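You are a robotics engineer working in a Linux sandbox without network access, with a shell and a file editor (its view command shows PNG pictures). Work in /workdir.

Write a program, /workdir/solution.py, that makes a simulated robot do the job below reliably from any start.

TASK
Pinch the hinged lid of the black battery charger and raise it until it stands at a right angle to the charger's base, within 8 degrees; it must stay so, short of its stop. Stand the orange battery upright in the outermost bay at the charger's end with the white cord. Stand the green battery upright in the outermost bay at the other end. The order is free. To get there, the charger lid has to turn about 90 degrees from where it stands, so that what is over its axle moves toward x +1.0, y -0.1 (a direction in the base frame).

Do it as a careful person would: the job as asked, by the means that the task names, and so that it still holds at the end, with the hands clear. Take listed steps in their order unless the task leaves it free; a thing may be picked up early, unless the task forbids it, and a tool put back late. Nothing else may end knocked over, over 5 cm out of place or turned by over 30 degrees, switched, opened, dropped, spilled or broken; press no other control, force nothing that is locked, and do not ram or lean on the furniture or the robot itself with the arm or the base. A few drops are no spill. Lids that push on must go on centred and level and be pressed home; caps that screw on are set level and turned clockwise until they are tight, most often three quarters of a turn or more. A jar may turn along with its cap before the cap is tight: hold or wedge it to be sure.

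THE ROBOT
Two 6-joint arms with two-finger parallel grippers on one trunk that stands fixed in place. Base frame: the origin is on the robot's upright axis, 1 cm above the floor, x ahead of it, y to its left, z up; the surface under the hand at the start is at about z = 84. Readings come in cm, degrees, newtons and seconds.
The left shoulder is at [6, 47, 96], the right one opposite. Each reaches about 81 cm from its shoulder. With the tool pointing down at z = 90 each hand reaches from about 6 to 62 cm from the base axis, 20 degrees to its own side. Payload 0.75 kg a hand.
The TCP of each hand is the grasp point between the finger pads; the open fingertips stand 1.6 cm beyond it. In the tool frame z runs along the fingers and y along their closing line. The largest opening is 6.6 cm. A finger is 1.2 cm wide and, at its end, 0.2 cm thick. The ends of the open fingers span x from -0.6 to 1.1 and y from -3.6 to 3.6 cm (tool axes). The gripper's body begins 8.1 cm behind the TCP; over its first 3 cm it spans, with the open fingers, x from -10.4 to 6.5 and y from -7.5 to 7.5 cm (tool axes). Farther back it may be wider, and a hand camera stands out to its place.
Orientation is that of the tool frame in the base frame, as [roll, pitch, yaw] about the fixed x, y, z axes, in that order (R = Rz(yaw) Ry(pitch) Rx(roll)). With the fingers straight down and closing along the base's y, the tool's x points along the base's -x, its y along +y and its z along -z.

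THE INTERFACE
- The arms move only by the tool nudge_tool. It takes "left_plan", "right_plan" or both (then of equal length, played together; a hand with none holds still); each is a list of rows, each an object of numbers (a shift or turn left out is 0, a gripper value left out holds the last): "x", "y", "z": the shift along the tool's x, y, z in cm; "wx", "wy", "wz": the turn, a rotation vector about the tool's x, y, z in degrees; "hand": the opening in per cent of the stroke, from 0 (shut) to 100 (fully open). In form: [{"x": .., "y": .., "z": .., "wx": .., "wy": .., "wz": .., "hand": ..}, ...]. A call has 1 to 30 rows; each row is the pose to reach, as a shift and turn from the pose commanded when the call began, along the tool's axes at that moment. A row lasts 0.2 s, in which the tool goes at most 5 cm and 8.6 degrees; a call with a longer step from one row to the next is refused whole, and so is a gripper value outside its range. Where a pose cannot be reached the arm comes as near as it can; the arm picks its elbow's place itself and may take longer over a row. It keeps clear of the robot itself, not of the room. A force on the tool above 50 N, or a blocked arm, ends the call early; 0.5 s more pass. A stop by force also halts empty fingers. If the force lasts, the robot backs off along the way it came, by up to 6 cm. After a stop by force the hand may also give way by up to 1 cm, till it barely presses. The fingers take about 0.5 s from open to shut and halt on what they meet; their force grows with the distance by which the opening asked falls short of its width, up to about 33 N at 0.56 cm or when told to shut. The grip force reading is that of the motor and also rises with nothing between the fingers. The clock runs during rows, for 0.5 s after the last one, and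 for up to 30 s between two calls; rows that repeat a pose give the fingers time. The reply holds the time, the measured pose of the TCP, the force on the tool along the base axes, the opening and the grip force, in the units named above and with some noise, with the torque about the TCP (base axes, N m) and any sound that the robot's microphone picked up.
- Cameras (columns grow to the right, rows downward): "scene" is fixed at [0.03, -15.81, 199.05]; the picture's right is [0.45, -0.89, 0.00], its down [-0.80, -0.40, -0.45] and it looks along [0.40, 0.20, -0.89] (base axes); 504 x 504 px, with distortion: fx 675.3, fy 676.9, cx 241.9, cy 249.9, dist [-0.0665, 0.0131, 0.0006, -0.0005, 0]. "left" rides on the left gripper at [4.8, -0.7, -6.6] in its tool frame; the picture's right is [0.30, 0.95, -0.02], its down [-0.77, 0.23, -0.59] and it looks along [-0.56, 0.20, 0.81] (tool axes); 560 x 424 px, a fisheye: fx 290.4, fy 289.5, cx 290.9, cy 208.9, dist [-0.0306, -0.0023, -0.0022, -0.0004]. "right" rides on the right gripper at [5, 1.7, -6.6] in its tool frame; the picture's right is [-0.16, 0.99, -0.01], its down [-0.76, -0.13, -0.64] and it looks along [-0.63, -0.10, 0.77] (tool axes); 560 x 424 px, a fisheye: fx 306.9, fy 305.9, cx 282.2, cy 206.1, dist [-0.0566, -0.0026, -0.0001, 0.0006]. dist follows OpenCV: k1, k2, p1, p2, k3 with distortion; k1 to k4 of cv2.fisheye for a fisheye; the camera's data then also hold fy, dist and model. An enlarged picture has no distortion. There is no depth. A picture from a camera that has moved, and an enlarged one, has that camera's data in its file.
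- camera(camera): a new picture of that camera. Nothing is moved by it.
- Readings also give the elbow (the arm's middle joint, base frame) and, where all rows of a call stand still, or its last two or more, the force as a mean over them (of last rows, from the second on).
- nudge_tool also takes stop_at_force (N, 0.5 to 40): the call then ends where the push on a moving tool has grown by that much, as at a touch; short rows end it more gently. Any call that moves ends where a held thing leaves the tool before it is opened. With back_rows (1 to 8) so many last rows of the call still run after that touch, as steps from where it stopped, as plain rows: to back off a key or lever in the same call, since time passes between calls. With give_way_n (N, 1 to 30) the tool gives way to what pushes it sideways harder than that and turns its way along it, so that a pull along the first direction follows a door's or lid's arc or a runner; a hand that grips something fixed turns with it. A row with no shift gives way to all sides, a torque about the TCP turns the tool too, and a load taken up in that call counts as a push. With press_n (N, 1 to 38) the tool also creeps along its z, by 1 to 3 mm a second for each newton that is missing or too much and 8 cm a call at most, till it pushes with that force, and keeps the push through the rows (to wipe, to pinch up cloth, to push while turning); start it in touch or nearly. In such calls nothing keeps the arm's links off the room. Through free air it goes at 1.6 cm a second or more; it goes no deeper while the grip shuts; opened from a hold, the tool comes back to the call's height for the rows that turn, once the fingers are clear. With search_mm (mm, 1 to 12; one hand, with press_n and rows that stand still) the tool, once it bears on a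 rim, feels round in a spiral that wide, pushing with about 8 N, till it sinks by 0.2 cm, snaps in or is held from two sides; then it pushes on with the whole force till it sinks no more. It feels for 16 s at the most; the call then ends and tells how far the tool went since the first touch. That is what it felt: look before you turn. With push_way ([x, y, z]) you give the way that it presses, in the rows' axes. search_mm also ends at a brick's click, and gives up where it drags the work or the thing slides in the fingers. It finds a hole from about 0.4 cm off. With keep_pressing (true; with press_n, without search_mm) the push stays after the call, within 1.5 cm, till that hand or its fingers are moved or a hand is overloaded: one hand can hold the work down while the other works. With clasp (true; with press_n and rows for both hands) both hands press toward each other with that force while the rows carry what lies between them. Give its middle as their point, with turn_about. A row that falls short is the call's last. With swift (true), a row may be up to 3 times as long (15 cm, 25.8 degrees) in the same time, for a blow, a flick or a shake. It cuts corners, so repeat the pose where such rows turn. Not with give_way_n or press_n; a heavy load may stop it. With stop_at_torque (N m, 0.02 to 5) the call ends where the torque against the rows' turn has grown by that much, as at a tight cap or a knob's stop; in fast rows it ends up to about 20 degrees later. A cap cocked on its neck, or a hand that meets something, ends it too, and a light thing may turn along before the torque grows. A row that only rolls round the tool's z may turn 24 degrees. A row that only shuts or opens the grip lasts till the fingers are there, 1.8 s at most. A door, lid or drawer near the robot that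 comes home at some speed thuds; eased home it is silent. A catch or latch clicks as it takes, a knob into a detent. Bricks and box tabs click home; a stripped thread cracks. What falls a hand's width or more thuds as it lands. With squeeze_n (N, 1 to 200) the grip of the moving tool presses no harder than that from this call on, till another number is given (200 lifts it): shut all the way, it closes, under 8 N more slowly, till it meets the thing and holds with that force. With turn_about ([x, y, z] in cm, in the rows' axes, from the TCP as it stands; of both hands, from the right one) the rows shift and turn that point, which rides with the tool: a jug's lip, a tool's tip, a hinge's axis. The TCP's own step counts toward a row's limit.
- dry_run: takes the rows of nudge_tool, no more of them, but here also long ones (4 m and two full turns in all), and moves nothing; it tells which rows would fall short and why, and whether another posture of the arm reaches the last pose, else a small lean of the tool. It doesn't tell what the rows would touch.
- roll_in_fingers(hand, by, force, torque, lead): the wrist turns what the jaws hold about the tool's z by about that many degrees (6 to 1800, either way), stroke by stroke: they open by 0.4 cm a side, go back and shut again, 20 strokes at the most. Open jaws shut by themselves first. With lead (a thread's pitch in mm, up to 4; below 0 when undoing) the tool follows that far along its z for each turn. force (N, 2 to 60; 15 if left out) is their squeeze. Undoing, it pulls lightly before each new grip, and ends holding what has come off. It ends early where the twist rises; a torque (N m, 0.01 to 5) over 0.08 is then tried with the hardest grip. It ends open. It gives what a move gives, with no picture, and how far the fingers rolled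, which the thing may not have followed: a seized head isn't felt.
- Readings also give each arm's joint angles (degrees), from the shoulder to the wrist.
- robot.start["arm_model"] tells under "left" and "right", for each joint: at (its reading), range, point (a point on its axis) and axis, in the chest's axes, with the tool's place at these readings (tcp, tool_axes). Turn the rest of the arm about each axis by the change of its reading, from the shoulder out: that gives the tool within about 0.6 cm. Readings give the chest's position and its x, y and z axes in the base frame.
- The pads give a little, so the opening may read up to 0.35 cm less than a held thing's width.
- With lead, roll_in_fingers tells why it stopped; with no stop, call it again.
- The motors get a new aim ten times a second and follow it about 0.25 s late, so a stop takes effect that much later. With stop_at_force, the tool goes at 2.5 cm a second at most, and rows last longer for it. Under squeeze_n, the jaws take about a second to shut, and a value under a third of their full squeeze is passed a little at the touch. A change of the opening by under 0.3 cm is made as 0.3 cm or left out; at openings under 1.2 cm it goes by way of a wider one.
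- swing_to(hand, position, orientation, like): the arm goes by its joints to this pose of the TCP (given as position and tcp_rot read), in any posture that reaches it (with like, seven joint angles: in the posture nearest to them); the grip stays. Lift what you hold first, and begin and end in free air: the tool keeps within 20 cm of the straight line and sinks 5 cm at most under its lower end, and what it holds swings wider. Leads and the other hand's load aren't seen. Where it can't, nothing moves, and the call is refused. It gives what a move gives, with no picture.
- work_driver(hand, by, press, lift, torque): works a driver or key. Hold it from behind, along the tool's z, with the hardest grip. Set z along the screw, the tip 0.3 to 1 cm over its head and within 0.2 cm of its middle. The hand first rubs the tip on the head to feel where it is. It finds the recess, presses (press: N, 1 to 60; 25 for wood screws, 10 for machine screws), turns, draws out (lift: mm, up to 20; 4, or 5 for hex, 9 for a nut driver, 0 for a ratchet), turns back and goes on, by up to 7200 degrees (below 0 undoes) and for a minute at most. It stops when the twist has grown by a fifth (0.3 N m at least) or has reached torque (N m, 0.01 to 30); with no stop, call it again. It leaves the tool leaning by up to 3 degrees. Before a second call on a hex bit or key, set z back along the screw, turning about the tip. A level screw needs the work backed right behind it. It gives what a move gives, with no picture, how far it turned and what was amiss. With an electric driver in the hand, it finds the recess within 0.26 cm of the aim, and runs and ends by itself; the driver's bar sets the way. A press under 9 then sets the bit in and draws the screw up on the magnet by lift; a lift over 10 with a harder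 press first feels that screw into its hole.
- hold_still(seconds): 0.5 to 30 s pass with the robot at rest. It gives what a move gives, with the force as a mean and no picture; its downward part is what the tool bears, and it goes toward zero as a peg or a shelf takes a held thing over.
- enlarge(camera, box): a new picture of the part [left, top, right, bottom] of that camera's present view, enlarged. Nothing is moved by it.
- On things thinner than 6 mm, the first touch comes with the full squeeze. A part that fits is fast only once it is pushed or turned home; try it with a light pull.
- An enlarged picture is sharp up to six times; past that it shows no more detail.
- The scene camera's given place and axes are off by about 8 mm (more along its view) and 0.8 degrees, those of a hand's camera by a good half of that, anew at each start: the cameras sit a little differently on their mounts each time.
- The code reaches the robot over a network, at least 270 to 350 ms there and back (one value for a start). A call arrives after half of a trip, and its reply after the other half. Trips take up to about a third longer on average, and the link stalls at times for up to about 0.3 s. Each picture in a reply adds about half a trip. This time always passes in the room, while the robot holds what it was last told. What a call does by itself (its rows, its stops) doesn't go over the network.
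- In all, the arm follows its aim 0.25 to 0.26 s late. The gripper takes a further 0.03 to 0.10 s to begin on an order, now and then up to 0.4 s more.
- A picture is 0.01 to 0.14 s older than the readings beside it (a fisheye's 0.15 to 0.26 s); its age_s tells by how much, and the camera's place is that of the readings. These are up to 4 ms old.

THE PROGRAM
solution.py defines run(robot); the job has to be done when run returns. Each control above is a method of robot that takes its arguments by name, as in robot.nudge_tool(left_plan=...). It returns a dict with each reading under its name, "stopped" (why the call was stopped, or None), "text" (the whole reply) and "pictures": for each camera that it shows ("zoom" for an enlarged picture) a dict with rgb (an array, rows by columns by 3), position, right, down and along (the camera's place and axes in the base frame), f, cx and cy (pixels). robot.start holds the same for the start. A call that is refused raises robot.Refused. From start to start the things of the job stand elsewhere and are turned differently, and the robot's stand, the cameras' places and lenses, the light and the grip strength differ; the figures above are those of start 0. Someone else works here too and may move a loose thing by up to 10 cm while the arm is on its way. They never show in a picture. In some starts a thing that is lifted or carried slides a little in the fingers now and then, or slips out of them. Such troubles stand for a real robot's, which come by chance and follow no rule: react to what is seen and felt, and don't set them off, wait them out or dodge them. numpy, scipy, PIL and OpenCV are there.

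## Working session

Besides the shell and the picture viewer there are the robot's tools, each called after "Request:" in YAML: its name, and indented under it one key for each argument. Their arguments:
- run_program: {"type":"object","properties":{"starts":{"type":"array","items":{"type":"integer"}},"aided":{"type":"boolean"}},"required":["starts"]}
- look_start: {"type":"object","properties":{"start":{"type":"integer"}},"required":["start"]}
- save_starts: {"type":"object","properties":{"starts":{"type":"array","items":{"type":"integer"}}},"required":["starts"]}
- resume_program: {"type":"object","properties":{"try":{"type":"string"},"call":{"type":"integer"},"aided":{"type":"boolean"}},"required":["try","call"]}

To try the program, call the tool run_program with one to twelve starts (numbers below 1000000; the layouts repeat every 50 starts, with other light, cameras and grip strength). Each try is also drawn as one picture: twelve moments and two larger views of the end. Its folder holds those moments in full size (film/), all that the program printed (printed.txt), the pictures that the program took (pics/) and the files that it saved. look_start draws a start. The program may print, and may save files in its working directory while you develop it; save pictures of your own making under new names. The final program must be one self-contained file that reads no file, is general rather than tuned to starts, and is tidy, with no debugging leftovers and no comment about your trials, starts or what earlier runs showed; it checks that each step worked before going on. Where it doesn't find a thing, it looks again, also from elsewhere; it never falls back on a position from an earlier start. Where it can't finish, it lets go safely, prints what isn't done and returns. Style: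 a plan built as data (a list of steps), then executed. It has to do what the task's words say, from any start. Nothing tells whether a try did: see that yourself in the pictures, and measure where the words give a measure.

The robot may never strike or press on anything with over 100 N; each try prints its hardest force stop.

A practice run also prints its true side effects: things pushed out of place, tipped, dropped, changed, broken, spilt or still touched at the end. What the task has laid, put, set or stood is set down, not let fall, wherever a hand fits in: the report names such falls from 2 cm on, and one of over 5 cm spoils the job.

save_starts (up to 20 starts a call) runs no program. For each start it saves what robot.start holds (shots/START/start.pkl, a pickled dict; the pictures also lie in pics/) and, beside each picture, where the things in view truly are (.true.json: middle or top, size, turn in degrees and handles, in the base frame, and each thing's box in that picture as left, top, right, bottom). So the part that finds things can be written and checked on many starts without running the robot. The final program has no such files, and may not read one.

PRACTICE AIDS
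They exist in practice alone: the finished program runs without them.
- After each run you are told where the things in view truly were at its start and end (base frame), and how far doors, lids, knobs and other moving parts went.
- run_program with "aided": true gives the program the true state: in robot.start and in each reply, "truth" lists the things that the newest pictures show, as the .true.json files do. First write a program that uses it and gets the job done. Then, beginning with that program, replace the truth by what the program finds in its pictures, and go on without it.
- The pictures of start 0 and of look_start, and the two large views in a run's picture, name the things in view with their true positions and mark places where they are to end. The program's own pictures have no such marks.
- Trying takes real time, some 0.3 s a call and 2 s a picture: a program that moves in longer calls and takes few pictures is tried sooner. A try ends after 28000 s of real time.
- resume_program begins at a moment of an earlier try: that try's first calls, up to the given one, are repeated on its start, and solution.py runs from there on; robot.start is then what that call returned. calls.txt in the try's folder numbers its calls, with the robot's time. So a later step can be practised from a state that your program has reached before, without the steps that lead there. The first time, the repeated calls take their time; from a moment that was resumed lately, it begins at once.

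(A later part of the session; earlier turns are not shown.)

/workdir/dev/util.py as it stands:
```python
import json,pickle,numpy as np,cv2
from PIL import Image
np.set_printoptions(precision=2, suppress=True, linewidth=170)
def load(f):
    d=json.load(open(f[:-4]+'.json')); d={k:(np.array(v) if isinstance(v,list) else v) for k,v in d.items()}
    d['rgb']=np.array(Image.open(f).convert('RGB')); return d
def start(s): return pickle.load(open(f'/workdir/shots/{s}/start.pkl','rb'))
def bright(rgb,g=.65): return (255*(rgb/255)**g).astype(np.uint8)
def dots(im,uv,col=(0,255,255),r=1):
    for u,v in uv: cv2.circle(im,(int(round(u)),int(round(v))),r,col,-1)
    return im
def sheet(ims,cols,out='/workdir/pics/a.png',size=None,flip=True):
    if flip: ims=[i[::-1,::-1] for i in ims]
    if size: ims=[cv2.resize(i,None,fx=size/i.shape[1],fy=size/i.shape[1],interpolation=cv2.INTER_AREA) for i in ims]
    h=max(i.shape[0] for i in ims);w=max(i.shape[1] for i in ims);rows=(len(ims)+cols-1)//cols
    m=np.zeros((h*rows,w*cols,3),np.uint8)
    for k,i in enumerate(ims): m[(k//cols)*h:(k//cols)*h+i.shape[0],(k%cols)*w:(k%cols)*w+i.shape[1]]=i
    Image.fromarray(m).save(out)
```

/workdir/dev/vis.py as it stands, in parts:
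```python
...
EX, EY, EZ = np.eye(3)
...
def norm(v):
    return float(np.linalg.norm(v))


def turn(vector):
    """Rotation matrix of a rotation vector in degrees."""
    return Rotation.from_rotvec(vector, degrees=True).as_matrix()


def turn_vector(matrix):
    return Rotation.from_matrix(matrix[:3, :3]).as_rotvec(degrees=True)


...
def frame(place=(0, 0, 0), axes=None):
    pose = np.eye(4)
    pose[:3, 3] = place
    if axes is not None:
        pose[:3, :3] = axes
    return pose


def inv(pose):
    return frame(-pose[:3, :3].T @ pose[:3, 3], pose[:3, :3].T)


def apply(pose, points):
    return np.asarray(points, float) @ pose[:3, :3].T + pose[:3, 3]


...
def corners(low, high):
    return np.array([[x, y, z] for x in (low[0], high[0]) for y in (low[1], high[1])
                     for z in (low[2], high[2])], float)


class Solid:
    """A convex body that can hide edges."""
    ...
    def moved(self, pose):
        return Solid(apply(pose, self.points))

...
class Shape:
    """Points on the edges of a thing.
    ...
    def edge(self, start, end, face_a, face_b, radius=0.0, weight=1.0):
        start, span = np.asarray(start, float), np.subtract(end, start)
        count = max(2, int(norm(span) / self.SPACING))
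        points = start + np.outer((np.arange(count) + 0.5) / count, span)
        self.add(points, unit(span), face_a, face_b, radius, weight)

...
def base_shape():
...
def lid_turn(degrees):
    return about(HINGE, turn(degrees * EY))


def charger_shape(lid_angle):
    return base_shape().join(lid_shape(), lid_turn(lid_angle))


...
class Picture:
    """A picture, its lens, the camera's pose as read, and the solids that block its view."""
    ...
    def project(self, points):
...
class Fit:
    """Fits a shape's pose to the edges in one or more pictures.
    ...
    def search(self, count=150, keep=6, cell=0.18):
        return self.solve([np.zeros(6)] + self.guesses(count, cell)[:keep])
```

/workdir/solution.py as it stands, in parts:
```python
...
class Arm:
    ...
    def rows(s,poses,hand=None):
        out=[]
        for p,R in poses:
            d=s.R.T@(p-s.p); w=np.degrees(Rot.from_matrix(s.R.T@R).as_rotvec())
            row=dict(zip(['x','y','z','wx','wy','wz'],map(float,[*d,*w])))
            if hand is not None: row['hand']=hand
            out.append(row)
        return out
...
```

```bash
cd /workdir && cat > dev/kin.py <<'E'

def finger_shape(gap):
    """The outline of the fingers' ends as the hand's own camera sees it, in the tool frame."""
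    shape = Shape()
    edges = (((0.8, 0.0, 1.65), (-0.13, -0.03, 1.58), 4.0),
             ((-0.13, -0.03, 1.58), (-1.58, 0.36, -2.5), 1.0),
             ((0.8, 0.16, 1.65), (1.69, 1.82, -2.5), 1.0))
    for side in (1, -1):
        for *ends, weight in edges:
            start, end = (np.array(ends) + gap / 2 * EY) * [1, side, 1]
            shape.edge(start, end, 0 * EX, 0 * EX, weight=weight)
    return shape


def hand_solids(gap):
    wedge = np.array([[0.8, 0, 1.65], [-0.13, 0, 1.6], [0.8, 0.16, 1.65], [-0.13, 0.16, 1.6],
                      [2, 0.45, -3.9], [2, 2.4, -3.9], [-2.1, 0.45, -3.9], [-2.1, 2.4, -3.9]])
    root = np.vstack([wedge[4:], corners((-2.7, 0.55, -6.2), (2.9, 2.5, -4.7)),
                      corners((-2.7, 0.6, -8.1), (1.5, 2.5, -8.0))])
    fingers = [(part + gap / 2 * EY) * [1, side, 1] for part in (wedge, root) for side in (1, -1)]
    body = [corners((-3, -7.5, -13), (3, 7.5, -8.1)), corners((-10.4, -2.8, -14), (-2, 2.8, -8.1)),
            corners((-3.5, -3.5, -23), (3.5, 3.5, -12))]
    return [Solid(points) for points in fingers + body]

SH={'left':np.array([6,47,96.]),'right':np.array([6,-47,96.])}
UP,FORE,HAND=30.594,30.0,19.97
def joints(h,pose):
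    w=apply(pose,-HAND*EZ)-SH[h];d=norm(w)
    bend=np.arccos(np.clip((d*d-UP**2-FORE**2)/(2*UP*FORE),-1,1))
    lean=np.arctan2(np.hypot(*w[:2]),w[2])-np.arctan2(FORE*np.sin(bend),UP+FORE*np.cos(bend))
    yaw=np.arctan2(w[1],w[0])
    fore=Rotation.from_euler('ZY',[yaw,lean+bend])
    return np.degrees([yaw,lean,bend,*(fore.inv()*Rotation.from_matrix(pose[:3,:3])).as_euler('ZYZ')])
def fk(h,q):
    up=Rotation.from_euler('ZY',q[:2],degrees=True);fore=Rotation.from_euler('ZY',[q[0],q[1]+q[2]],degrees=True)
    tool=fore*Rotation.from_euler('ZYZ',q[3:],degrees=True)
    return frame(SH[h]+up.apply(UP*EZ)+fore.apply(FORE*EZ)+tool.apply(HAND*EZ),tool.as_matrix())
def att(yaw,pitch): return turn(yaw*EZ)@turn((180-pitch)*EY)
def tool(r,h): return frame(r[h+'_position'],Rotation.from_euler('xyz',r[h+'_tcp_rot'],degrees=True).as_matrix())
def reach(h,pose): return norm(apply(pose,-HAND*EZ)-SH[h])
E
cat > dev/arm0.py <<'E'
import pickle
np.set_printoptions(precision=2, suppress=True, linewidth=160)
LOG=[]
def things(r): return r['truth']
def truth_charger(r):
    T={t['name']:t for t in r['truth']};ch=T['battery charger']
    return frame([*ch['centre'][:2],ch['foot_top_z'][0]],turn((ch['yaw']+90)*EZ))
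class Arm:
    def __init__(s,robot,h):
        s.robot,s.h=robot,h; s.r=robot.start; s.cmd=tool(s.r,h); s.side=1 if h=='left' else -1
        s.lens=Picture(s.r['pictures'][h]); s.mount=inv(s.cmd)@s.lens.pose
    @property
    def pose(s): return tool(s.r,s.h)
    @property
    def gap(s): return s.r[s.h+'_finger_gap']
    def swing(s,pose):
        s.r=s.robot.swing_to(hand=s.h,position=list(pose[:3,3]),orientation=list(Rotation.from_matrix(pose[:3,:3]).as_euler('xyz',degrees=True)));s.cmd=pose
    def line(s,pose,step=3.,ang=7.):
        w=turn_vector(inv(s.cmd)@pose);d=pose[:3,3]-s.cmd[:3,3]
        n=int(max(1,np.ceil(norm(d)/step),np.ceil(norm(w)/ang)))
        return [frame(s.cmd[:3,3]+d*k/n,s.cmd[:3,:3]@turn(w*k/n)) for k in range(1,n+1)]
    def play(s,poses,hand=None,**kw):
        for i in range(0,len(poses),30):
            part=poses[i:i+30];rows=[]
            for p in part:
                d=inv(s.cmd)@p;row=dict(zip(['x','y','z','wx','wy','wz'],map(float,[*d[:3,3],*turn_vector(d)])))
                if hand is not None: row['hand']=hand
                rows.append(row)
            s.r=s.robot.nudge_tool(**{s.h+'_plan':rows},**kw);s.cmd=part[-1]
            LOG.append(('move',s.h,s.cmd,s.r))
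            if s.r['stopped']: print('STOPPED',s.r['text']); break
    def go(s,pose,hand=None,step=3.,rest=0,**kw):
        ps=s.line(pose,step); s.play(ps+[ps[-1]]*rest,hand,**kw)
    def settle(s,goal,n=4,gain=.8):
        for _ in range(n):
            e=joints(s.h,goal)-joints(s.h,s.pose)
            s.go(fk(s.h,joints(s.h,s.cmd)+gain*e))
    def look(s,P,rad,tag=''):
        Pc=apply(inv(s.pose@s.mount),P);u,v=s.lens.project(Pc);W,H=s.lens.size
        half=min(np.arctan(rad/norm(Pc))*s.lens.focal[0],H/2-1);u=np.clip(u,half,W-half);v=np.clip(v,half,H-half)
        r=s.robot.enlarge(camera=s.h,box=[int(u-half),int(v-half),int(u+half),int(v+half)])
        LOG.append(('pic',s.h,s.cmd,s.r,r,tag))
        pic=Picture(r['pictures']['zoom']);pic.blockers=[(b.moved(inv(s.mount)),.1) for b in hand_solids(s.gap)[:4]]
        return pic
    def calibrate(s):
        r=s.robot.camera(camera=s.h);pic=Picture(r['pictures'][s.h])
        c,sup=Fit(finger_shape(s.gap),[(pic,inv(s.mount))],[.5,.5,.5,.4,.4,.4],[0,0,0]).search(30,8,.1)
        s.mount=inv(c)@s.mount;print('calib',c[:3,3],sup);LOG.append(('mount',s.h,s.mount))
    def sight(s,C,lid,spread=(1,1,1,3,3,3)):
        pic=s.look(apply(C,[0,0,4]),10);E=inv(s.pose@s.mount)@C
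        c,sup=Fit(charger_shape(lid) if lid is not None else base_shape(),[(pic,E)],spread,[0,0,3]).search()
        print(s.h,'sight',c[:3,3],turn_vector(c),round(sup,2));return C@c
E
cat > dev/e3.py <<'E'
def run(robot):
    C=truth_charger(robot.start);LOG.append(('start',robot.start))
    A={h:Arm(robot,h) for h in SH}
    for a in A.values():
        a.swing(frame([28,32*a.side,108],att(-20*a.side,0)));a.calibrate()
    for a in A.values():
        base=C@frame([-6,7*a.side,10],att(-45*a.side,30));print(reach(a.h,base),joints(a.h,base))
        a.go(base);q0=joints(a.h,base)
        seq=np.r_[np.arange(0,2.1,.25),np.arange(1.75,-2.1,-.25),np.arange(-1.75,2.1,.25)]
        for k,d in enumerate(seq):
            a.go(fk(a.h,q0+d*np.array([1,-1.2,1.2,1,1,1])))
            if k%8==0: a.sight(C,0)
        for yaw,pitch,p in [(-45,30,[-10,12,12]),(0,30,[-10,2,10]),(-70,30,[-3,10,10]),(-45,45,[-10,10,8]),(-45,10,[-6,8,13])]:
            g=C@frame(np.array(p)*[1,a.side,1],att(yaw*a.side,pitch))
            if reach(a.h,g)<59.5: a.go(g,rest=2);a.sight(C,0)
        a.go(frame([28,32*a.side,108],att(-20*a.side,0)))
    pickle.dump(LOG,open('log.pkl','wb'))
E
cat dev/vis.py dev/kin.py dev/arm0.py dev/e3.py > solution.py; python3 -c "
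import sys; sys.path.insert(0,'dev')
from solution import *
from util import *
d=start(0)
for h in SH: print(joints(h,tool(d,h)),d[h+'_joint angles'],abs(fk(h,joints(h,tool(d,h)))-tool(d,h)).max())"
```

```text
[-59.79  24.26  49.64  -0.1  106.73 -59.82] [59.8, 13.1, 0.0, 60.8, 0.1, 106.8, 59.7] 3.552713678800501e-15
[ 59.78  24.16  50.05   0.08 106.65  59.8 ] [59.7, 13.0, 0.0, 61.2, 0.2, 106.7, 59.8] 1.7763568394002505e-15
```

Request:
run_program:
  starts: [4,9]
  aided: true

```text
start 4: the program ran to its end; ended at 146 s after 122 calls; force stops 0; side effects: none; picture: runs/005_start4/film.png
truly, at the start (base frame, cm): charger lid middle [46.1, 2.4, 91.3], turned to -0.0 degrees (shut 0.0, open 100.0); rechargeable battery middle [32.8, 21.2, 86.6], turned 94.0 degrees; first charger bay top [45.0, 6.0, 85.3], turned -88.0 degrees; rechargeable battery middle [29.3, -14.8, 86.6], turned -60.0 degrees; fourth charger bay top [45.3, -1.2, 85.3], turned -88.0 degrees; battery charger cord middle [48.4, -2.2, 87.4]; battery charger middle [45.1, 2.4, 87.5], turned -88.0 degrees; battery charger plug middle [51.4, -7.4, 86.2], turned -88.0 degrees; torch crank middle [59.7, -5.9, 90.6], turned to 0.0 degrees (shut 0.0, open 360.0); torch switch middle [62.2, -11.3, 88.9], slid to 0.0 (shut 0.0, open 0.8); dynamo torch middle [62.0, -8.4, 86.6], turned -84.0 degrees
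truly, at the end (base frame, cm): charger lid middle [46.1, 2.4, 91.3], turned to -0.0 degrees (shut 0.0, open 100.0); rechargeable battery middle [32.8, 21.2, 86.6], turned 94.0 degrees; first charger bay top [45.0, 6.0, 85.3], turned -88.0 degrees; rechargeable battery middle [29.3, -14.8, 86.6], turned -60.0 degrees; fourth charger bay top [45.3, -1.2, 85.3], turned -88.0 degrees; soap flaker crank middle [61.9, -35.0, 93.9], turned to 0.0 degrees (shut 0.0, open 360.0); battery charger plug middle [51.4, -7.4, 86.2], turned -88.0 degrees; battery charger middle [45.1, 2.4, 87.5], turned -88.0 degrees; battery charger cord middle [48.4, -2.2, 87.4]; torch switch middle [62.2, -11.3, 88.9], slid to 0.0 (shut 0.0, open 0.8); torch crank middle [59.7, -5.9, 90.6], turned to 0.0 degrees (shut 0.0, open 360.0); scrubbing brush middle [53.1, 63.2, 86.0], turned -15.0 degrees
truly, parts that move: charger lid turns from 0 (shut) to 100 (open) degrees: -0 at the start, -0 to -0 on the way, -0 at the end; torch crank turns from 0 (shut) to 360 (open) degrees: 0 at the start, 0 to 0 on the way, 0 at the end; torch switch slides from 0 (shut) to 8 (open) mm: 0 at the start, 0 to 0 on the way, 0 at the end; soap flaker crank turns from 0 (shut) to 360 (open) degrees: 0 at the start, 0 to 0 on the way, 0 at the end; first charger contact slides from 0 (shut) to 4 (open) mm: -0 at the start, -0 to -0 on the way, -0 at the end; second charger contact slides from 0 (shut) to 4 (open) mm: -0 at the start, -0 to -0 on the way, -0 at the end; third charger contact slides from 0 (shut) to 4 (open) mm: -0 at the start, -0 to -0 on the way, -0 at the end; fourth charger contact slides from 0 (shut) to 4 (open) mm: -0 at the start, -0 to -0 on the way, -0 at the end
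calib [-0.16 -0.58  0.16] 0.9356214973838312
calib [ 0.57 -0.02  0.64] 0.9361334293921012
43.02770462434899 [-50.5   24.83  89.52   6.37  36.03 -11.67]
left sight [ 0.01  0.64 -0.09] [-3.5   5.12  3.82] 0.68
left sight [0.22 0.57 0.08] [-3.73  4.64  3.82] 0.64
left sight [ 0.05  0.64 -0.07] [-3.54  4.95  3.84] 0.69
left sight [-0.02  0.75 -0.25] [-3.33  4.89  3.82] 0.7
left sight [ 0.11  0.7  -0.03] [-3.63  5.08  3.94] 0.67
left sight [0.29 0.58 0.07] [-3.95  4.44  3.59] 0.63
left sight [ 0.1   0.74 -0.1 ] [-3.42  4.93  4.06] 0.67
left sight [-1.03  1.2  -1.67] [-2.17  5.2   2.9 ] 0.54
left sight [0.73 0.05 1.17] [-4.33  3.81  3.86] 0.63
left sight [ 1.28  2.2  -0.29] [-3.03  3.71  1.62] 0.57
left sight [-1.06 -0.43  0.09] [-4.23  5.49  2.04] 0.68
46.462243316608514 [52.74 31.18 79.87 -4.55 39.16  8.51]
right sight [ 0.38 -0.45 -0.54] [-0.56  1.76 -2.29] 0.6
right sight [ 0.36 -0.64 -0.55] [-0.72  1.37 -2.53] 0.64
right sight [ 0.29 -0.56 -0.61] [-0.65  1.81 -2.35] 0.59
right sight [ 0.16 -0.38 -0.34] [-0.19  1.72 -2.58] 0.41
right sight [ 0.38 -0.44 -0.51] [-0.47  1.6  -2.36] 0.58
right sight [ 0.38 -0.66 -0.56] [-0.66  1.39 -2.53] 0.63
right sight [ 0.62 -0.64 -0.64] [-0.45  1.62 -2.22] 0.61
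right sight [ 0.62 -0.72  0.09] [ 0.54 -0.44 -3.08] 0.65
right sight [ 0.12 -0.27 -0.76] [-1.18  2.8  -2.25] 0.64
right sight [ 0.56 -0.4  -0.51] [ 0.3   1.5  -1.78] 0.65
right sight [ 0.67 -0.89 -0.52] [-1.31  0.82 -2.95] 0.59

start 9: the program ran to its end; ended at 140 s after 120 calls; force stops 0; side effects: none; picture: runs/005_start9/film.png
truly, at the start (base frame, cm): charger lid middle [47.8, 7.2, 92.3], turned to -0.0 degrees (shut 0.0, open 100.0); rechargeable battery middle [44.0, 25.0, 87.6], turned -55.0 degrees; rechargeable battery middle [33.8, -8.0, 87.6], turned 147.0 degrees; fourth charger bay top [46.4, 3.7, 86.3], turned -96.0 degrees; battery charger cord middle [49.4, 2.3, 88.4]; battery charger plug middle [51.5, -3.3, 87.3], turned -97.0 degrees; battery charger middle [46.8, 7.3, 88.5], turned -96.0 degrees; torch switch middle [62.8, -8.4, 89.9], slid to 0.0 (shut 0.0, open 0.8); torch crank middle [64.7, -2.7, 91.6], turned to 0.0 degrees (shut 0.0, open 360.0); dynamo torch middle [64.5, -6.1, 87.6], turned -129.0 degrees; soap flaker crank middle [57.7, -32.2, 94.9], turned to 0.0 degrees (shut 0.0, open 360.0)
truly, at the end (base frame, cm): charger lid middle [47.8, 7.2, 92.3], turned to -0.0 degrees (shut 0.0, open 100.0); rechargeable battery middle [44.0, 25.0, 87.6], turned -55.0 degrees; first charger bay top [47.2, 10.9, 86.3], turned -96.0 degrees; rechargeable battery middle [33.8, -8.0, 87.6], turned 147.0 degrees; fourth charger bay top [46.4, 3.7, 86.3], turned -96.0 degrees; soap flaker crank middle [57.7, -32.2, 94.9], turned to 0.0 degrees (shut 0.0, open 360.0); battery charger middle [46.8, 7.3, 88.5], turned -96.0 degrees; battery charger cord middle [49.4, 2.3, 88.4]; battery charger plug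 middle [51.5, -3.3, 87.3], turned -97.0 degrees; flake drawer middle [65.5, -33.1, 87.8], slid to 0.0 (shut 0.0, open 8.0)
truly, parts that move: charger lid turns from 0 (shut) to 100 (open) degrees: -0 at the start, -0 to -0 on the way, -0 at the end; torch switch slides from 0 (shut) to 8 (open) mm: 0 at the start, 0 to 0 on the way, 0 at the end; torch crank turns from 0 (shut) to 360 (open) degrees: 0 at the start, 0 to 0 on the way, 0 at the end; soap flaker crank turns from 0 (shut) to 360 (open) degrees: 0 at the start, 0 to 0 on the way, 0 at the end; flake drawer slides from 0 (shut) to 80 (open) mm: 0 at the start, 0 to 0 on the way, 0 at the end; first charger contact slides from 0 (shut) to 4 (open) mm: -0 at the start, -0 to -0 on the way, -0 at the end; second charger contact slides from 0 (shut) to 4 (open) mm: -0 at the start, -0 to -0 on the way, -0 at the end; third charger contact slides from 0 (shut) to 4 (open) mm: -0 at the start, -0 to -0 on the way, -0 at the end
calib [ 0.57  0.28 -0.47] 0.9521911256677812
calib [ 0.17 -0.37  1.13] 0.9532805900182175
41.46245756952213 [-39.75  20.48  93.65  -9.39  36.72  17.33]
left sight [ 0.33 -0.29  1.02] [-3.77  0.32  1.32] 0.72
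left sight [ 0.38 -0.3   1.19] [-3.86  0.3   1.19] 0.71
left sight [ 0.34 -0.31  1.03] [-3.75  0.33  1.27] 0.71
left sight [ 0.31 -0.19  0.91] [-3.66  0.36  1.4 ] 0.73
left sight [ 0.34 -0.23  1.03] [-3.81  0.36  1.29] 0.71
left sight [ 0.35 -0.3   1.18] [-3.89  0.33  1.13] 0.71
left sight [ 0.44 -0.3   1.41] [-3.71  0.1   1.34] 0.7
left sight [-0.83 -0.37 -0.42] [-3.2   2.33 -0.05] 0.73
left sight [ 0.75 -0.3   1.46] [-3.58 -0.44  1.74] 0.67
left sight [1.26 1.26 1.04] [-2.02  0.08  2.55] 0.63
left sight [-0.19 -1.16  0.82] [-4.32  0.57  0.06] 0.67
51.96168498287644 [ 57.71  40.98  61.92 -12.25  49.08  24.44]
right sight [-0.16  0.13  0.41] [ 3.35  3.4  -2.88] 0.67
right sight [-0.11 -0.09  0.26] [ 3.2   3.24 -3.14] 0.67
right sight [-0.17  0.12  0.37] [ 3.37  3.43 -2.95] 0.67
right sight [-0.11  0.21  0.5 ] [ 3.46  3.36 -2.73] 0.62
right sight [-0.   -0.02  0.42] [ 3.36  3.07 -2.97] 0.71
right sight [-0.09 -0.1   0.28] [ 3.23  3.19 -3.15] 0.67
right sight [-0.   -0.09  0.37] [ 3.28  3.43 -3.16] 0.68
right sight [0.36 0.23 0.99] [ 3.27  3.04 -3.68] 0.65
right sight [ 0.27 -0.66  0.04] [ 3.1   3.63 -3.2 ] 0.71
right sight [-0.36  0.6   0.41] [ 3.29  3.02 -1.98] 0.63
```

```bash
cd /workdir && cat dev/vis.py dev/kin.py dev/arm0.py > dev/lib0.py && cat > dev/an3.py <<'E'
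import sys; sys.path.insert(0,'dev')
from lib0 import *
from util import *
for run in ['005_start4','005_start9']:
    L=pickle.load(open(f'runs/{run}/log.pkl','rb'));C=truth_charger(L[0][1]);M={};n=0;prev=None
    for e in L:
        if e[0]=='mount':M[e[1]]=e[2]
        if e[0]=='move' and run.endswith('4') and e[1]=='left' and n<43:
            n+=1;h=e[1];qc=joints(h,e[2]);q=joints(h,tool(e[3],h))
            if n==1:q0=qc
            print((qc-q0)[:3],q-q0,np.array(e[3][h+'_wrist_force']))
        if e[0]=='pic':
            _,h,cmd,r,pr,tag=e;pic=Picture(pr['pictures']['zoom']);pic.blockers=[(b.moved(inv(M[h])),.1) for b in hand_solids(6.6)[:4]]
            T=tool(r,h);E=inv(T@M[h])@C;c,sup=Fit(charger_shape(0),[(pic,E)],(1,1,1,3,3,3),[0,0,3]).search()
            true=C@inv(E@c)@inv(M[h]);d=inv(T)@true
            print('   PIC',h,'world',true[:3,3]-T[:3,3],'tool',d[:3,3],turn_vector(d),round(sup,2))
E
python3 dev/an3.py
```

```text
[0. 0. 0.] [-0.13 -0.25  1.18  0.21  0.62 -0.51] [-9.1 12.5 -0.9]
[ 0.  0. -0.] [-0.12 -0.06  1.03  0.3   0.59 -0.49] [-8.7 13.3 -0.1]
   PIC left world [-0.36 -0.77 -0.09] tool [-0.19 -0.81  0.2 ] [-3.53 -1.19  6.26] 0.68
[ 0.25 -0.3   0.3 ] [-0.03 -0.05  1.06  0.32  0.35 -0.26] [-2.9  2.3  1.6]
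[ 0.5 -0.6  0.6] [-0.   -0.1   1.1   1.01  0.53 -0.35] [-4.5  5.6 -0.2]
[ 0.75 -0.9   0.9 ] [ 0.43 -0.06  1.08  1.    0.81  0.31] [-0.2 -0.3  0.3]
[ 1.  -1.2  1.2] [ 0.71 -0.03  0.98  0.82  1.26  0.71] [ 4.1 -6.5  0.7]
[ 1.25 -1.5   1.5 ] [ 0.96 -0.06  1.37  1.42  1.35  0.97] [  6.7 -10.    0. ]
[ 1.5 -1.8  1.8] [ 1.34 -0.09  2.11  1.45  1.33  1.17] [ 10.2 -13.1  -0.5]
[ 1.75 -2.1   2.1 ] [ 1.49 -0.05  2.09  1.64  1.73  1.26] [  8.7 -12.1  -2.9]
[ 2.  -2.4  2.4] [ 1.92 -0.04  2.24  1.57  1.91  2.34] [ 10.7 -14.3  -3.4]
   PIC left world [-0.27 -0.73  0.04] tool [-0.31 -0.71  0.07] [-3.66 -0.77  6.  ] 0.64
[ 1.75 -2.1   2.1 ] [ 1.91 -0.04  2.2   1.5   2.15  2.21] [ 5.6 -4.2 -3.7]
[ 1.5 -1.8  1.8] [ 1.67 -0.06  2.18  1.43  1.8   1.86] [ 2.9 -2.4 -3.3]
[ 1.25 -1.5   1.5 ] [ 1.39 -0.07  2.23  1.27  1.56  1.64] [-2.9  3.4 -3.7]
[ 1.  -1.2  1.2] [ 1.19 -0.02  1.88  1.    1.34  1.49] [-4.6  6.2 -2.6]
[ 0.75 -0.9   0.9 ] [ 0.77 -0.05  1.75  1.14  0.75  0.28] [-7.7 10.2 -4.2]
[ 0.5 -0.6  0.6] [ 0.63 -0.09  0.95  0.68  1.04  0.31] [-10.1  12.8  -1.8]
[ 0.25 -0.3   0.3 ] [ 0.31  0.11  0.85  0.35  0.71 -0.07] [-9.6 12.8 -2.2]
[ 0.  0. -0.] [ 0.06  0.27  0.88  0.35  0.2  -0.13] [-10.1  11.6   0.2]
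   PIC left world [-0.36 -0.79 -0.06] tool [-0.22 -0.82  0.18] [-3.42 -1.04  6.25] 0.69
[-0.25  0.3  -0.3 ] [-0.19  0.7   0.14 -0.06  0.16 -0.17] [-10.1  13.2  -1.4]
[-0.5  0.6 -0.6] [-0.47  0.84  0.03 -0.3  -0.   -0.4 ] [-8.7 12.6 -0.3]
[-0.75  0.9  -0.9 ] [-0.54  1.17 -0.33 -0.75 -0.03 -0.28] [-9.3 12.7  0.4]
[-1.   1.2 -1.2] [-0.81  1.37 -0.41 -1.02 -0.91 -0.53] [-7.   9.1  1.8]
[-1.25  1.5  -1.5 ] [-1.07  1.65 -0.62 -1.13 -1.01 -0.85] [-9.8 13.1  0.8]
[-1.5  1.8 -1.8] [-1.32  2.07 -1.03 -1.37 -1.18 -1.56] [-10.2  12.6   0.5]
[-1.75  2.1  -2.1 ] [-1.52  2.29 -1.31 -1.76 -1.29 -1.49] [-9.6 12.4 -0.5]
[-2.   2.4 -2.4] [-1.81  2.67 -1.82 -2.   -1.32 -1.71] [-10.1  13.1   0.1]
   PIC left world [-0.45 -0.82 -0.13] tool [-0.1  -0.91  0.26] [-3.08 -0.95  6.27] 0.7
[-1.75  2.1  -2.1 ] [-1.82  2.7  -1.91 -1.99 -1.26 -1.72] [-4.1  5.3  0.7]
[-1.5  1.8 -1.8] [-1.76  2.73 -1.8  -1.24 -1.57 -1.77] [ 4.  -7.4  4. ]
[-1.25  1.5  -1.5 ] [-1.41  2.7  -1.59 -1.34 -1.34 -1.23] [ 5.9 -7.8  2.3]
[-1.   1.2 -1.2] [-1.22  2.7  -1.34 -1.11 -0.94 -1.2 ] [ 6.7 -8.5  0.5]
[-0.75  0.9  -0.9 ] [-1.05  2.73 -0.93 -0.69 -0.8  -0.91] [  9.3 -12.3  -0.7]
[-0.5  0.6 -0.6] [-0.71  2.69 -0.39 -0.55 -0.86 -0.76] [  9.7 -13.   -4.3]
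[-0.25  0.3  -0.3 ] [-0.36  2.68 -0.34 -0.53 -0.29 -0.47] [  9.2 -12.7  -3.7]
[ 0.  0. -0.] [-0.14  2.44 -0.11  0.42  0.04 -0.52] [ 11.5 -13.9  -4.2]
   PIC left world [-0.35 -0.78 -0.13] tool [-0.19 -0.81  0.24] [-3.62 -1.07  6.34] 0.67
[ 0.25 -0.3   0.3 ] [ 0.    1.98  0.49  0.55  0.02 -0.42] [ 10.7 -15.2  -3.5]
[ 0.5 -0.6  0.6] [0.29 1.61 0.93 0.41 0.02 0.03] [ 10.8 -14.4  -3.5]
[ 0.75 -0.9   0.9 ] [0.53 1.48 0.99 0.52 0.71 0.34] [  7.1 -11.4  -4.8]
[ 1.  -1.2  1.2] [0.89 0.98 1.31 1.16 0.74 0.69] [ 12.3 -14.7  -3. ]
[ 1.25 -1.5   1.5 ] [1.02 0.78 1.41 1.08 1.24 0.9 ] [ 11.2 -14.5  -2.8]
[ 1.5 -1.8  1.8] [1.39 0.6  1.56 1.83 1.62 1.1 ] [  9.9 -11.6  -3.7]
[ 1.75 -2.1   2.1 ] [1.56 0.17 2.15 1.87 1.56 1.21] [ 11.1 -14.7  -2.1]
[ 2.  -2.4  2.4] [ 1.94 -0.01  2.3   1.75  2.14  2.32] [  9.6 -10.9  -3.7]
   PIC left world [-0.34 -0.8   0.11] tool [-0.34 -0.8  -0.  ] [-3.8  -0.47  5.8 ] 0.63
[ -0.22 -12.56  12.83] [ -0.04 -10.58  12.93   0.45   0.02  -0.2 ] [ 10.8 -12.5  -0.5]
   PIC left world [-0.15 -0.66 -0.08] tool [-0.26 -0.59  0.22] [-3.35 -1.1   6.33] 0.67
   PIC left world [ 0.17 -1.12  0.86] tool [-0.54 -1.12 -0.7 ] [-0.51 -5.23  3.53] 0.54
   PIC left world [-0.53 -0.36 -0.67] tool [ 0.2  -0.61  0.67] [-2.66  2.82  5.75] 0.63
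   PIC left world [-1.39 -2.28 -0.01] tool [-0.39 -2.62  0.34] [-2.37 -0.53  4.44] 0.57
   PIC left world [ 0.19 -0.27 -0.03] tool [-0.32 -0.06  0.08] [-6.46 -0.9   3.11] 0.68
   PIC right world [-0.38  0.08  0.26] tool [ 0.05  0.33 -0.33] [-0.35 -1.65 -2.41] 0.6
   PIC right world [-0.28  0.13  0.25] tool [-0.02  0.29 -0.26] [-0.71 -1.4  -2.51] 0.64
   PIC right world [-0.31  0.16  0.32] tool [-0.07  0.34 -0.33] [-0.4  -1.73 -2.45] 0.59
   PIC right world [-0.12  0.17  0.2 ] tool [-0.15  0.2  -0.16] [-0.33 -1.44 -2.73] 0.41
   PIC right world [-0.33  0.1   0.28] tool [-0.    0.31 -0.32] [-0.39 -1.48 -2.45] 0.58
   PIC right world [-0.3   0.16  0.26] tool [-0.03  0.33 -0.27] [-0.68 -1.37 -2.54] 0.63
   PIC right world [-0.47  0.12  0.25] tool [ 0.09  0.43 -0.33] [-0.29 -1.47 -2.35] 0.61
   PIC right world [-0.45  0.21  0.01] tool [ 0.38  0.23 -0.23] [-1.04  0.39 -2.96] 0.65
   PIC right world [-0.16 -0.07  0.38] tool [-0.08  0.14 -0.38] [ 0.89 -2.03 -3.06] 0.64
   PIC right world [-0.43  0.1   0.29] tool [-0.04  0.37 -0.37] [-0.27 -0.87 -2.16] 0.65
   PIC right world [-0.47  0.23  0.25] tool [ 0.11  0.5  -0.27] [-0.79 -1.51 -2.86] 0.59
   PIC left world [-0.21 -0.09 -0.57] tool [ 0.33 -0.22  0.47] [-1.92  2.42  2.54] 0.72
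   PIC left world [-0.22 -0.05 -0.58] tool [ 0.34 -0.22  0.47] [-2.05  2.54  2.4 ] 0.71
   PIC left world [-0.23 -0.07 -0.58] tool [ 0.35 -0.22  0.47] [-1.91  2.42  2.5 ] 0.71
   PIC left world [-0.26 -0.16 -0.64] tool [ 0.37 -0.27  0.54] [-1.8   2.35  2.59] 0.73
   PIC left world [-0.24 -0.09 -0.6 ] tool [ 0.36 -0.24  0.5 ] [-2.    2.46  2.5 ] 0.71
   PIC left world [-0.21 -0.06 -0.57] tool [ 0.32 -0.22  0.47] [-2.11  2.53  2.37] 0.71
   PIC left world [-0.18 -0.06 -0.65] tool [ 0.37 -0.18  0.54] [-1.74  2.58  2.43] 0.7
   PIC left world [ 0.42 -0.22  0.17] tool [-0.47 -0.17  0.07] [-2.82 -2.33  1.51] 0.73
   PIC left world [-0.38 -0.06 -0.79] tool [ 0.42 -0.38  0.67] [0.13 3.52 1.89] 0.67
   PIC left world [-0.96 -0.87 -0.73] tool [ 0.44 -1.29  0.6 ] [0.66 1.4  2.86] 0.63
   PIC left world [ 0.11  0.27 -0.2 ] tool [0.17 0.25 0.17] [-3.41  2.64  0.6 ] 0.67
   PIC right world [ 0.02  0.08 -0.33] tool [0.1  0.05 0.32] [ 2.82 -0.05 -4.81] 0.67
   PIC right world [ 0.09  0.04 -0.34] tool [ 0.06 -0.03  0.34] [ 2.77 -0.02 -4.78] 0.67
   PIC right world [ 0.03  0.07 -0.32] tool [0.09 0.04 0.31] [ 2.8  -0.05 -4.89] 0.67
   PIC right world [-0.02  0.13 -0.27] tool [0.08 0.12 0.26] [ 2.74 -0.   -4.82] 0.62
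   PIC right world [ 0.02  0.1  -0.33] tool [0.08 0.08 0.32] [ 2.67  0.12 -4.73] 0.71
   PIC right world [ 0.08  0.04 -0.35] tool [ 0.07 -0.03  0.35] [ 2.76  0.01 -4.78] 0.67
   PIC right world [ 0.11  0.07 -0.29] tool [ 0.02 -0.01  0.31] [ 2.77 -0.14 -4.99] 0.68
   PIC right world [-0.14  0.03 -0.59] tool [0.32 0.13 0.49] [ 1.67  2.05 -5.15] 0.65
   PIC right world [-0.04  0.41 -0.16] tool [-0.06  0.35  0.26] [ 1.32 -0.44 -5.58] 0.71
   PIC right world [ 0.01 -0.13 -0.25] tool [ 0.11 -0.1   0.24] [ 4.1   0.19 -2.65] 0.63
```

```bash
cd /workdir && cat > dev/e4.py <<'E'
def tstate(r):
    T={t['name']:t for t in r['truth']}
    return T.get('charger lid',{}).get('now'),[T.get('battery charger',{}).get(k) for k in('centre','yaw','tilt')]
def run(robot):
    C=truth_charger(robot.start);LOG.append(('start',robot.start))
    A={h:Arm(robot,h) for h in SH}
    for a in A.values():
        a.swing(frame([28,32*a.side,108],att(-20*a.side,0)))
    a=A['left'];a.calibrate()
    base=C@frame([-6,7*a.side,12],att(-45*a.side,30))
    a.go(base);q0=joints(a.h,base)
    if FINE:
        for d in np.r_[np.zeros(6),np.arange(0,30),np.arange(30,-1,-1)]:
            a.go(fk(a.h,q0+d*np.array([.03,0,.06,.06,.06,0])))
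        for d in range(15):
            a.go(fk(a.h,q0+d*np.array([0,.1,0,0,0,0])))
    LOG.append(('end',))
    R=att(0,40)@turn(90*EZ);R=turn(att(0,40)[:,0]*20*a.side)@R
    print(R)
    def at(back,ang=0): return frame(apply(lid_turn(ang),HANDLE),R)@frame([-.3,0,-.8-back])
    a.go(C@at(5),hand=60,rest=1);print(joints(a.h,a.cmd));C=a.sight(C,0)
    a.go(C@at(2.5),rest=1);a.settle(C@at(2.5),2);C=a.sight(C,0,(.3,.3,.3,1,1,1))
    a.go(a.cmd@frame([0,0,1.5]),hand=42);a.settle(C@at(0),4);print('err',(inv(C@at(0))@a.pose)[:3,3]);C=a.sight(C,0,(.3,.3,.3,1,1,1))
    a.go(a.cmd,hand=0,squeeze_n=6,rest=3);print(a.gap,a.r['left_gripper_force'])
    b=A['right'];b.go(C@frame([-6,-16,8],att(70,40)));b.look(apply(C,[0,0,7]),10)
    off=joints(a.h,a.cmd)-joints(a.h,a.pose)
    for ang in range(6,91,6):
        a.go(fk(a.h,joints(a.h,C@at(0,ang))+off),step=.4)
        P=apply(inv(C)@a.pose,[.3,0,.8])-HINGE
        print(ang,'r',np.hypot(P[0],P[2]).round(2),'ang',np.degrees(np.arctan2(P[2],-P[0])).round(1),'y',P[1].round(2),a.gap,tstate(a.r),off)
        off=.3*off+.7*(joints(a.h,a.cmd)-joints(a.h,a.pose))
        if ang in(48,90): b.look(apply(C,[0,0,7]),10)
    a.look(apply(C,[0,0,7]),10)
    a.go(a.cmd,hand=35,rest=3);print(tstate(a.r))
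    a.go(a.cmd@frame([0,0,-6]),step=1);b.look(apply(C,[0,0,7]),10)
    pickle.dump(LOG,open('log.pkl','wb'))
FINE=True
E
cat dev/lib0.py dev/e4.py > solution.py
```

```text
(no output)
```

Request:
run_program:
  starts: [9]
  aided: true

```text
start 9: the program ran to its end; ended at 142 s after 122 calls; force stops 0; side effects: the hand isn't clear of charger lid; picture: runs/006_start9/film.png
truly, at the start (base frame, cm): charger lid middle [47.8, 7.2, 92.3], turned to -0.0 degrees (shut 0.0, open 100.0); rechargeable battery middle [44.0, 25.0, 87.6], turned -55.0 degrees; rechargeable battery middle [33.8, -8.0, 87.6], turned 147.0 degrees; fourth charger bay top [46.4, 3.7, 86.3], turned -96.0 degrees; battery charger cord middle [49.4, 2.3, 88.4]; battery charger plug middle [51.5, -3.3, 87.3], turned -97.0 degrees; battery charger middle [46.8, 7.3, 88.5], turned -96.0 degrees; torch switch middle [62.8, -8.4, 89.9], slid to 0.0 (shut 0.0, open 0.8); torch crank middle [64.7, -2.7, 91.6], turned to 0.0 degrees (shut 0.0, open 360.0); dynamo torch middle [64.5, -6.1, 87.6], turned -129.0 degrees; soap flaker crank middle [57.7, -32.2, 94.9], turned to 0.0 degrees (shut 0.0, open 360.0)
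truly, at the end (base frame, cm): charger lid middle [49.3, 9.5, 95.1], turned to 82.0 degrees (shut 0.0, open 100.0); rechargeable battery middle [44.0, 25.0, 87.6], turned -55.0 degrees; first charger bay top [46.0, 13.1, 86.3], turned -91.0 degrees; rechargeable battery middle [33.8, -8.0, 87.6], turned 147.0 degrees; fourth charger bay top [45.9, 5.9, 86.3], turned -91.0 degrees; second charger contact middle [48.5, 10.7, 95.9], slid to -0.0 (shut 0.0, open 0.4); third charger contact middle [48.4, 8.3, 95.9], slid to -0.0 (shut 0.0, open 0.4); first charger contact middle [48.5, 13.1, 95.9], slid to -0.0 (shut 0.0, open 0.4); fourth charger contact middle [48.4, 5.9, 95.9], slid to -0.0 (shut 0.0, open 0.4); battery charger plug middle [50.9, -1.4, 87.2], turned -105.0 degrees; battery charger cord middle [48.7, 4.9, 88.0]; battery charger middle [46.0, 9.5, 88.5], turned -91.0 degrees; torch crank middle [64.7, -2.7, 91.6], turned to 0.0 degrees (shut 0.0, open 360.0); torch switch middle [62.8, -8.4, 89.9], slid to 0.0 (shut 0.0, open 0.8); dynamo torch middle [64.5, -6.1, 87.6], turned -129.0 degrees; linen napkin middle [68.1, 17.9, 85.2], its own corners [[55.7, 31.0, 85.2], [55.2, 5.5, 85.2], [80.6, 5.2, 85.2], [80.9, 30.2, 85.2]], 98% lying open
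truly, parts that move: charger lid turns from 0 (shut) to 100 (open) degrees: -0 at the start, -0 to 82 on the way, 82 at the end; torch switch slides from 0 (shut) to 8 (open) mm: 0 at the start, 0 to 0 on the way, 0 at the end; torch crank turns from 0 (shut) to 360 (open) degrees: 0 at the start, 0 to 0 on the way, 0 at the end; soap flaker crank turns from 0 (shut) to 360 (open) degrees: 0 at the start, 0 to 0 on the way, 0 at the end; flake drawer slides from 0 (shut) to 80 (open) mm: 0 at the start, 0 to 0 on the way, 0 at the end; first charger contact slides from 0 (shut) to 4 (open) mm: -0 at the start, -0 to -0 on the way, -0 at the end; third charger contact slides from 0 (shut) to 4 (open) mm: -0 at the start, -0 to -0 on the way, -0 at the end; fourth charger contact slides from 0 (shut) to 4 (open) mm: -0 at the start, -0 to -0 on the way, -0 at the end
calib [ 0.57  0.28 -0.47] 0.9508517226788407
[[ 0.22  0.77  0.6 ]
 [ 0.94  0.   -0.34]
 [-0.26  0.64 -0.72]]
[-52.08  19.92  97.54  30.8   22.73  26.94]
left sight [-0.39 -0.21  0.22] [-3.23  1.74  0.58] 0.68
left sight [0.15 0.08 0.12] [-0.05 -0.11  0.21] 0.65
err [-0.01  0.02  0.06]
left sight [-0.08  0.14  0.03] [-0.02  0.01 -0.4 ] 0.57
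0.57 5.1
6 r 7.01 ang -0.2 y -0.12 0.59 (-0.0, [[46.9, 7.3, 88.6], -97.0, 0]) [ 0.03 -0.34 -0.57 -0.73 -0.13  1.05]
12 r 7.19 ang 0.6 y 0.19 0.58 (0.6, [[46.7, 7.6, 88.5], -99.0, 0]) [-0.03 -1.07 -0.49 -0.3   0.36  0.4 ]
18 r 7.2 ang 11.6 y 0.11 0.58 (11.5, [[46.8, 7.6, 88.5], -100.0, 0]) [ 0.02 -1.92 -0.75 -0.24  0.34  0.29]
24 r 7.2 ang 22.6 y -0.01 0.58 (21.8, [[46.8, 7.5, 88.6], -99.0, 0]) [ 0.11 -2.31 -0.83  0.3  -0.1  -0.2 ]
30 r 7.24 ang 30.4 y -0.19 0.58 (29.3, [[46.9, 7.5, 88.6], -99.0, 1]) [ 0.22 -2.33 -0.91  0.11 -0.17 -0.  ]
36 r 7.26 ang 35.8 y -0.17 0.58 (34.3, [[46.9, 7.5, 88.6], -99.0, 1]) [ 0.35 -2.36 -0.76  0.07 -0.25 -0.06]
42 r 7.34 ang 43.8 y -0.01 0.58 (42.0, [[47.0, 7.6, 88.6], -98.0, 1]) [ 0.44 -2.32 -0.77  0.35 -0.13 -0.48]
48 r 7.47 ang 50.0 y 0.13 0.58 (48.1, [[47.0, 7.7, 88.7], -98.0, 1]) [ 0.42 -2.15 -0.67  0.44 -0.26 -0.44]
54 r 7.94 ang 57.7 y 0.13 0.58 (59.2, [[46.9, 7.8, 88.8], -97.0, 2]) [ 0.32 -1.73 -0.91  0.44 -0.06 -0.27]
60 r 7.73 ang 62.6 y 0.09 0.57 (65.9, [[46.5, 8.1, 88.5], -96.0, 0]) [ 0.24 -0.98 -1.05  0.3  -0.03 -0.19]
66 r 7.61 ang 67.8 y -0.1 0.57 (69.5, [[46.7, 7.9, 88.6], -95.0, 0]) [ 0.14 -0.47 -1.15  0.34  0.1  -0.27]
72 r 7.52 ang 73.0 y -0.09 0.57 (71.1, [[46.8, 7.9, 88.7], -95.0, 2]) [ 0.26 -0.26 -0.92 -0.2  -0.03  0.38]
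78 r 7.43 ang 78.5 y -0.08 0.57 (71.2, [[47.0, 7.9, 88.9], -95.0, 5]) [ 0.31 -0.09 -0.75 -0.37 -0.11  0.47]
84 r 7.37 ang 84.4 y -0.08 0.57 (71.2, [[47.2, 7.8, 89.0], -95.0, 8]) [ 0.3   0.1  -0.83 -0.2   0.19  0.22]
90 r 7.33 ang 90.2 y -0.05 0.57 (71.2, [[47.4, 7.8, 89.2], -95.0, 11]) [ 0.35  0.15 -0.66 -0.3   0.11  0.3 ]
(78.2, [[46.8, 7.9, 88.5], -95.0, 0])
```

```bash
cd /workdir && cat > dev/an4.py <<'E'
import sys; sys.path.insert(0,'dev')
from lib0 import *
from util import *
L=pickle.load(open('runs/006_start9/log.pkl','rb'));Q=[];Qc=[];P=[]
for e in L:
    if e[0]=='end':break
    if e[0]=='move': h=e[1];Qc.append(joints(h,e[2]));Q.append(joints(h,tool(e[3],h)));P.append(tool(e[3],h)[:3,3]-e[2][:3,3])
Q=np.array(Q)-Qc[0];Qc=np.array(Qc)-Qc[0];P=np.array(P)
im=np.full((560,1680,3),255,np.uint8)
def plot(k,ys,sc,name):
    x0,y0=(k%4)*420,(k//4)*280+200
    for g in np.arange(-1,2.1,.5): cv2.line(im,(x0,int(y0-g*80)),(x0+410,int(y0-g*80)),(220,220,220))
    cv2.putText(im,name,(x0,y0-175),0,.5,(0,0,0))
    for y,c in zip(ys,[(0,0,255),(255,0,0),(0,160,0)]): cv2.polylines(im,[np.c_[x0+np.arange(len(y))*4.9,y0-y*sc].astype(np.int32)],False,c)
for j in range(6): plot(j,[Qc[:,j],Q[:,j]],80,f'q{j+1} grid .5deg')
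plot(6,(P-P[0]).T,400,'xyz err grid 1mm')
pics=[e[4]['pictures']['zoom']['rgb'] for e in L if e[0]=='pic']
sheet([bright(p) for p in pics[2:]],3)
Image.fromarray(np.vstack([im,np.array(Image.open('pics/a.png'))])).save('pics/a.png')
E
python3 dev/an4.py
```

```text
(no output)
```

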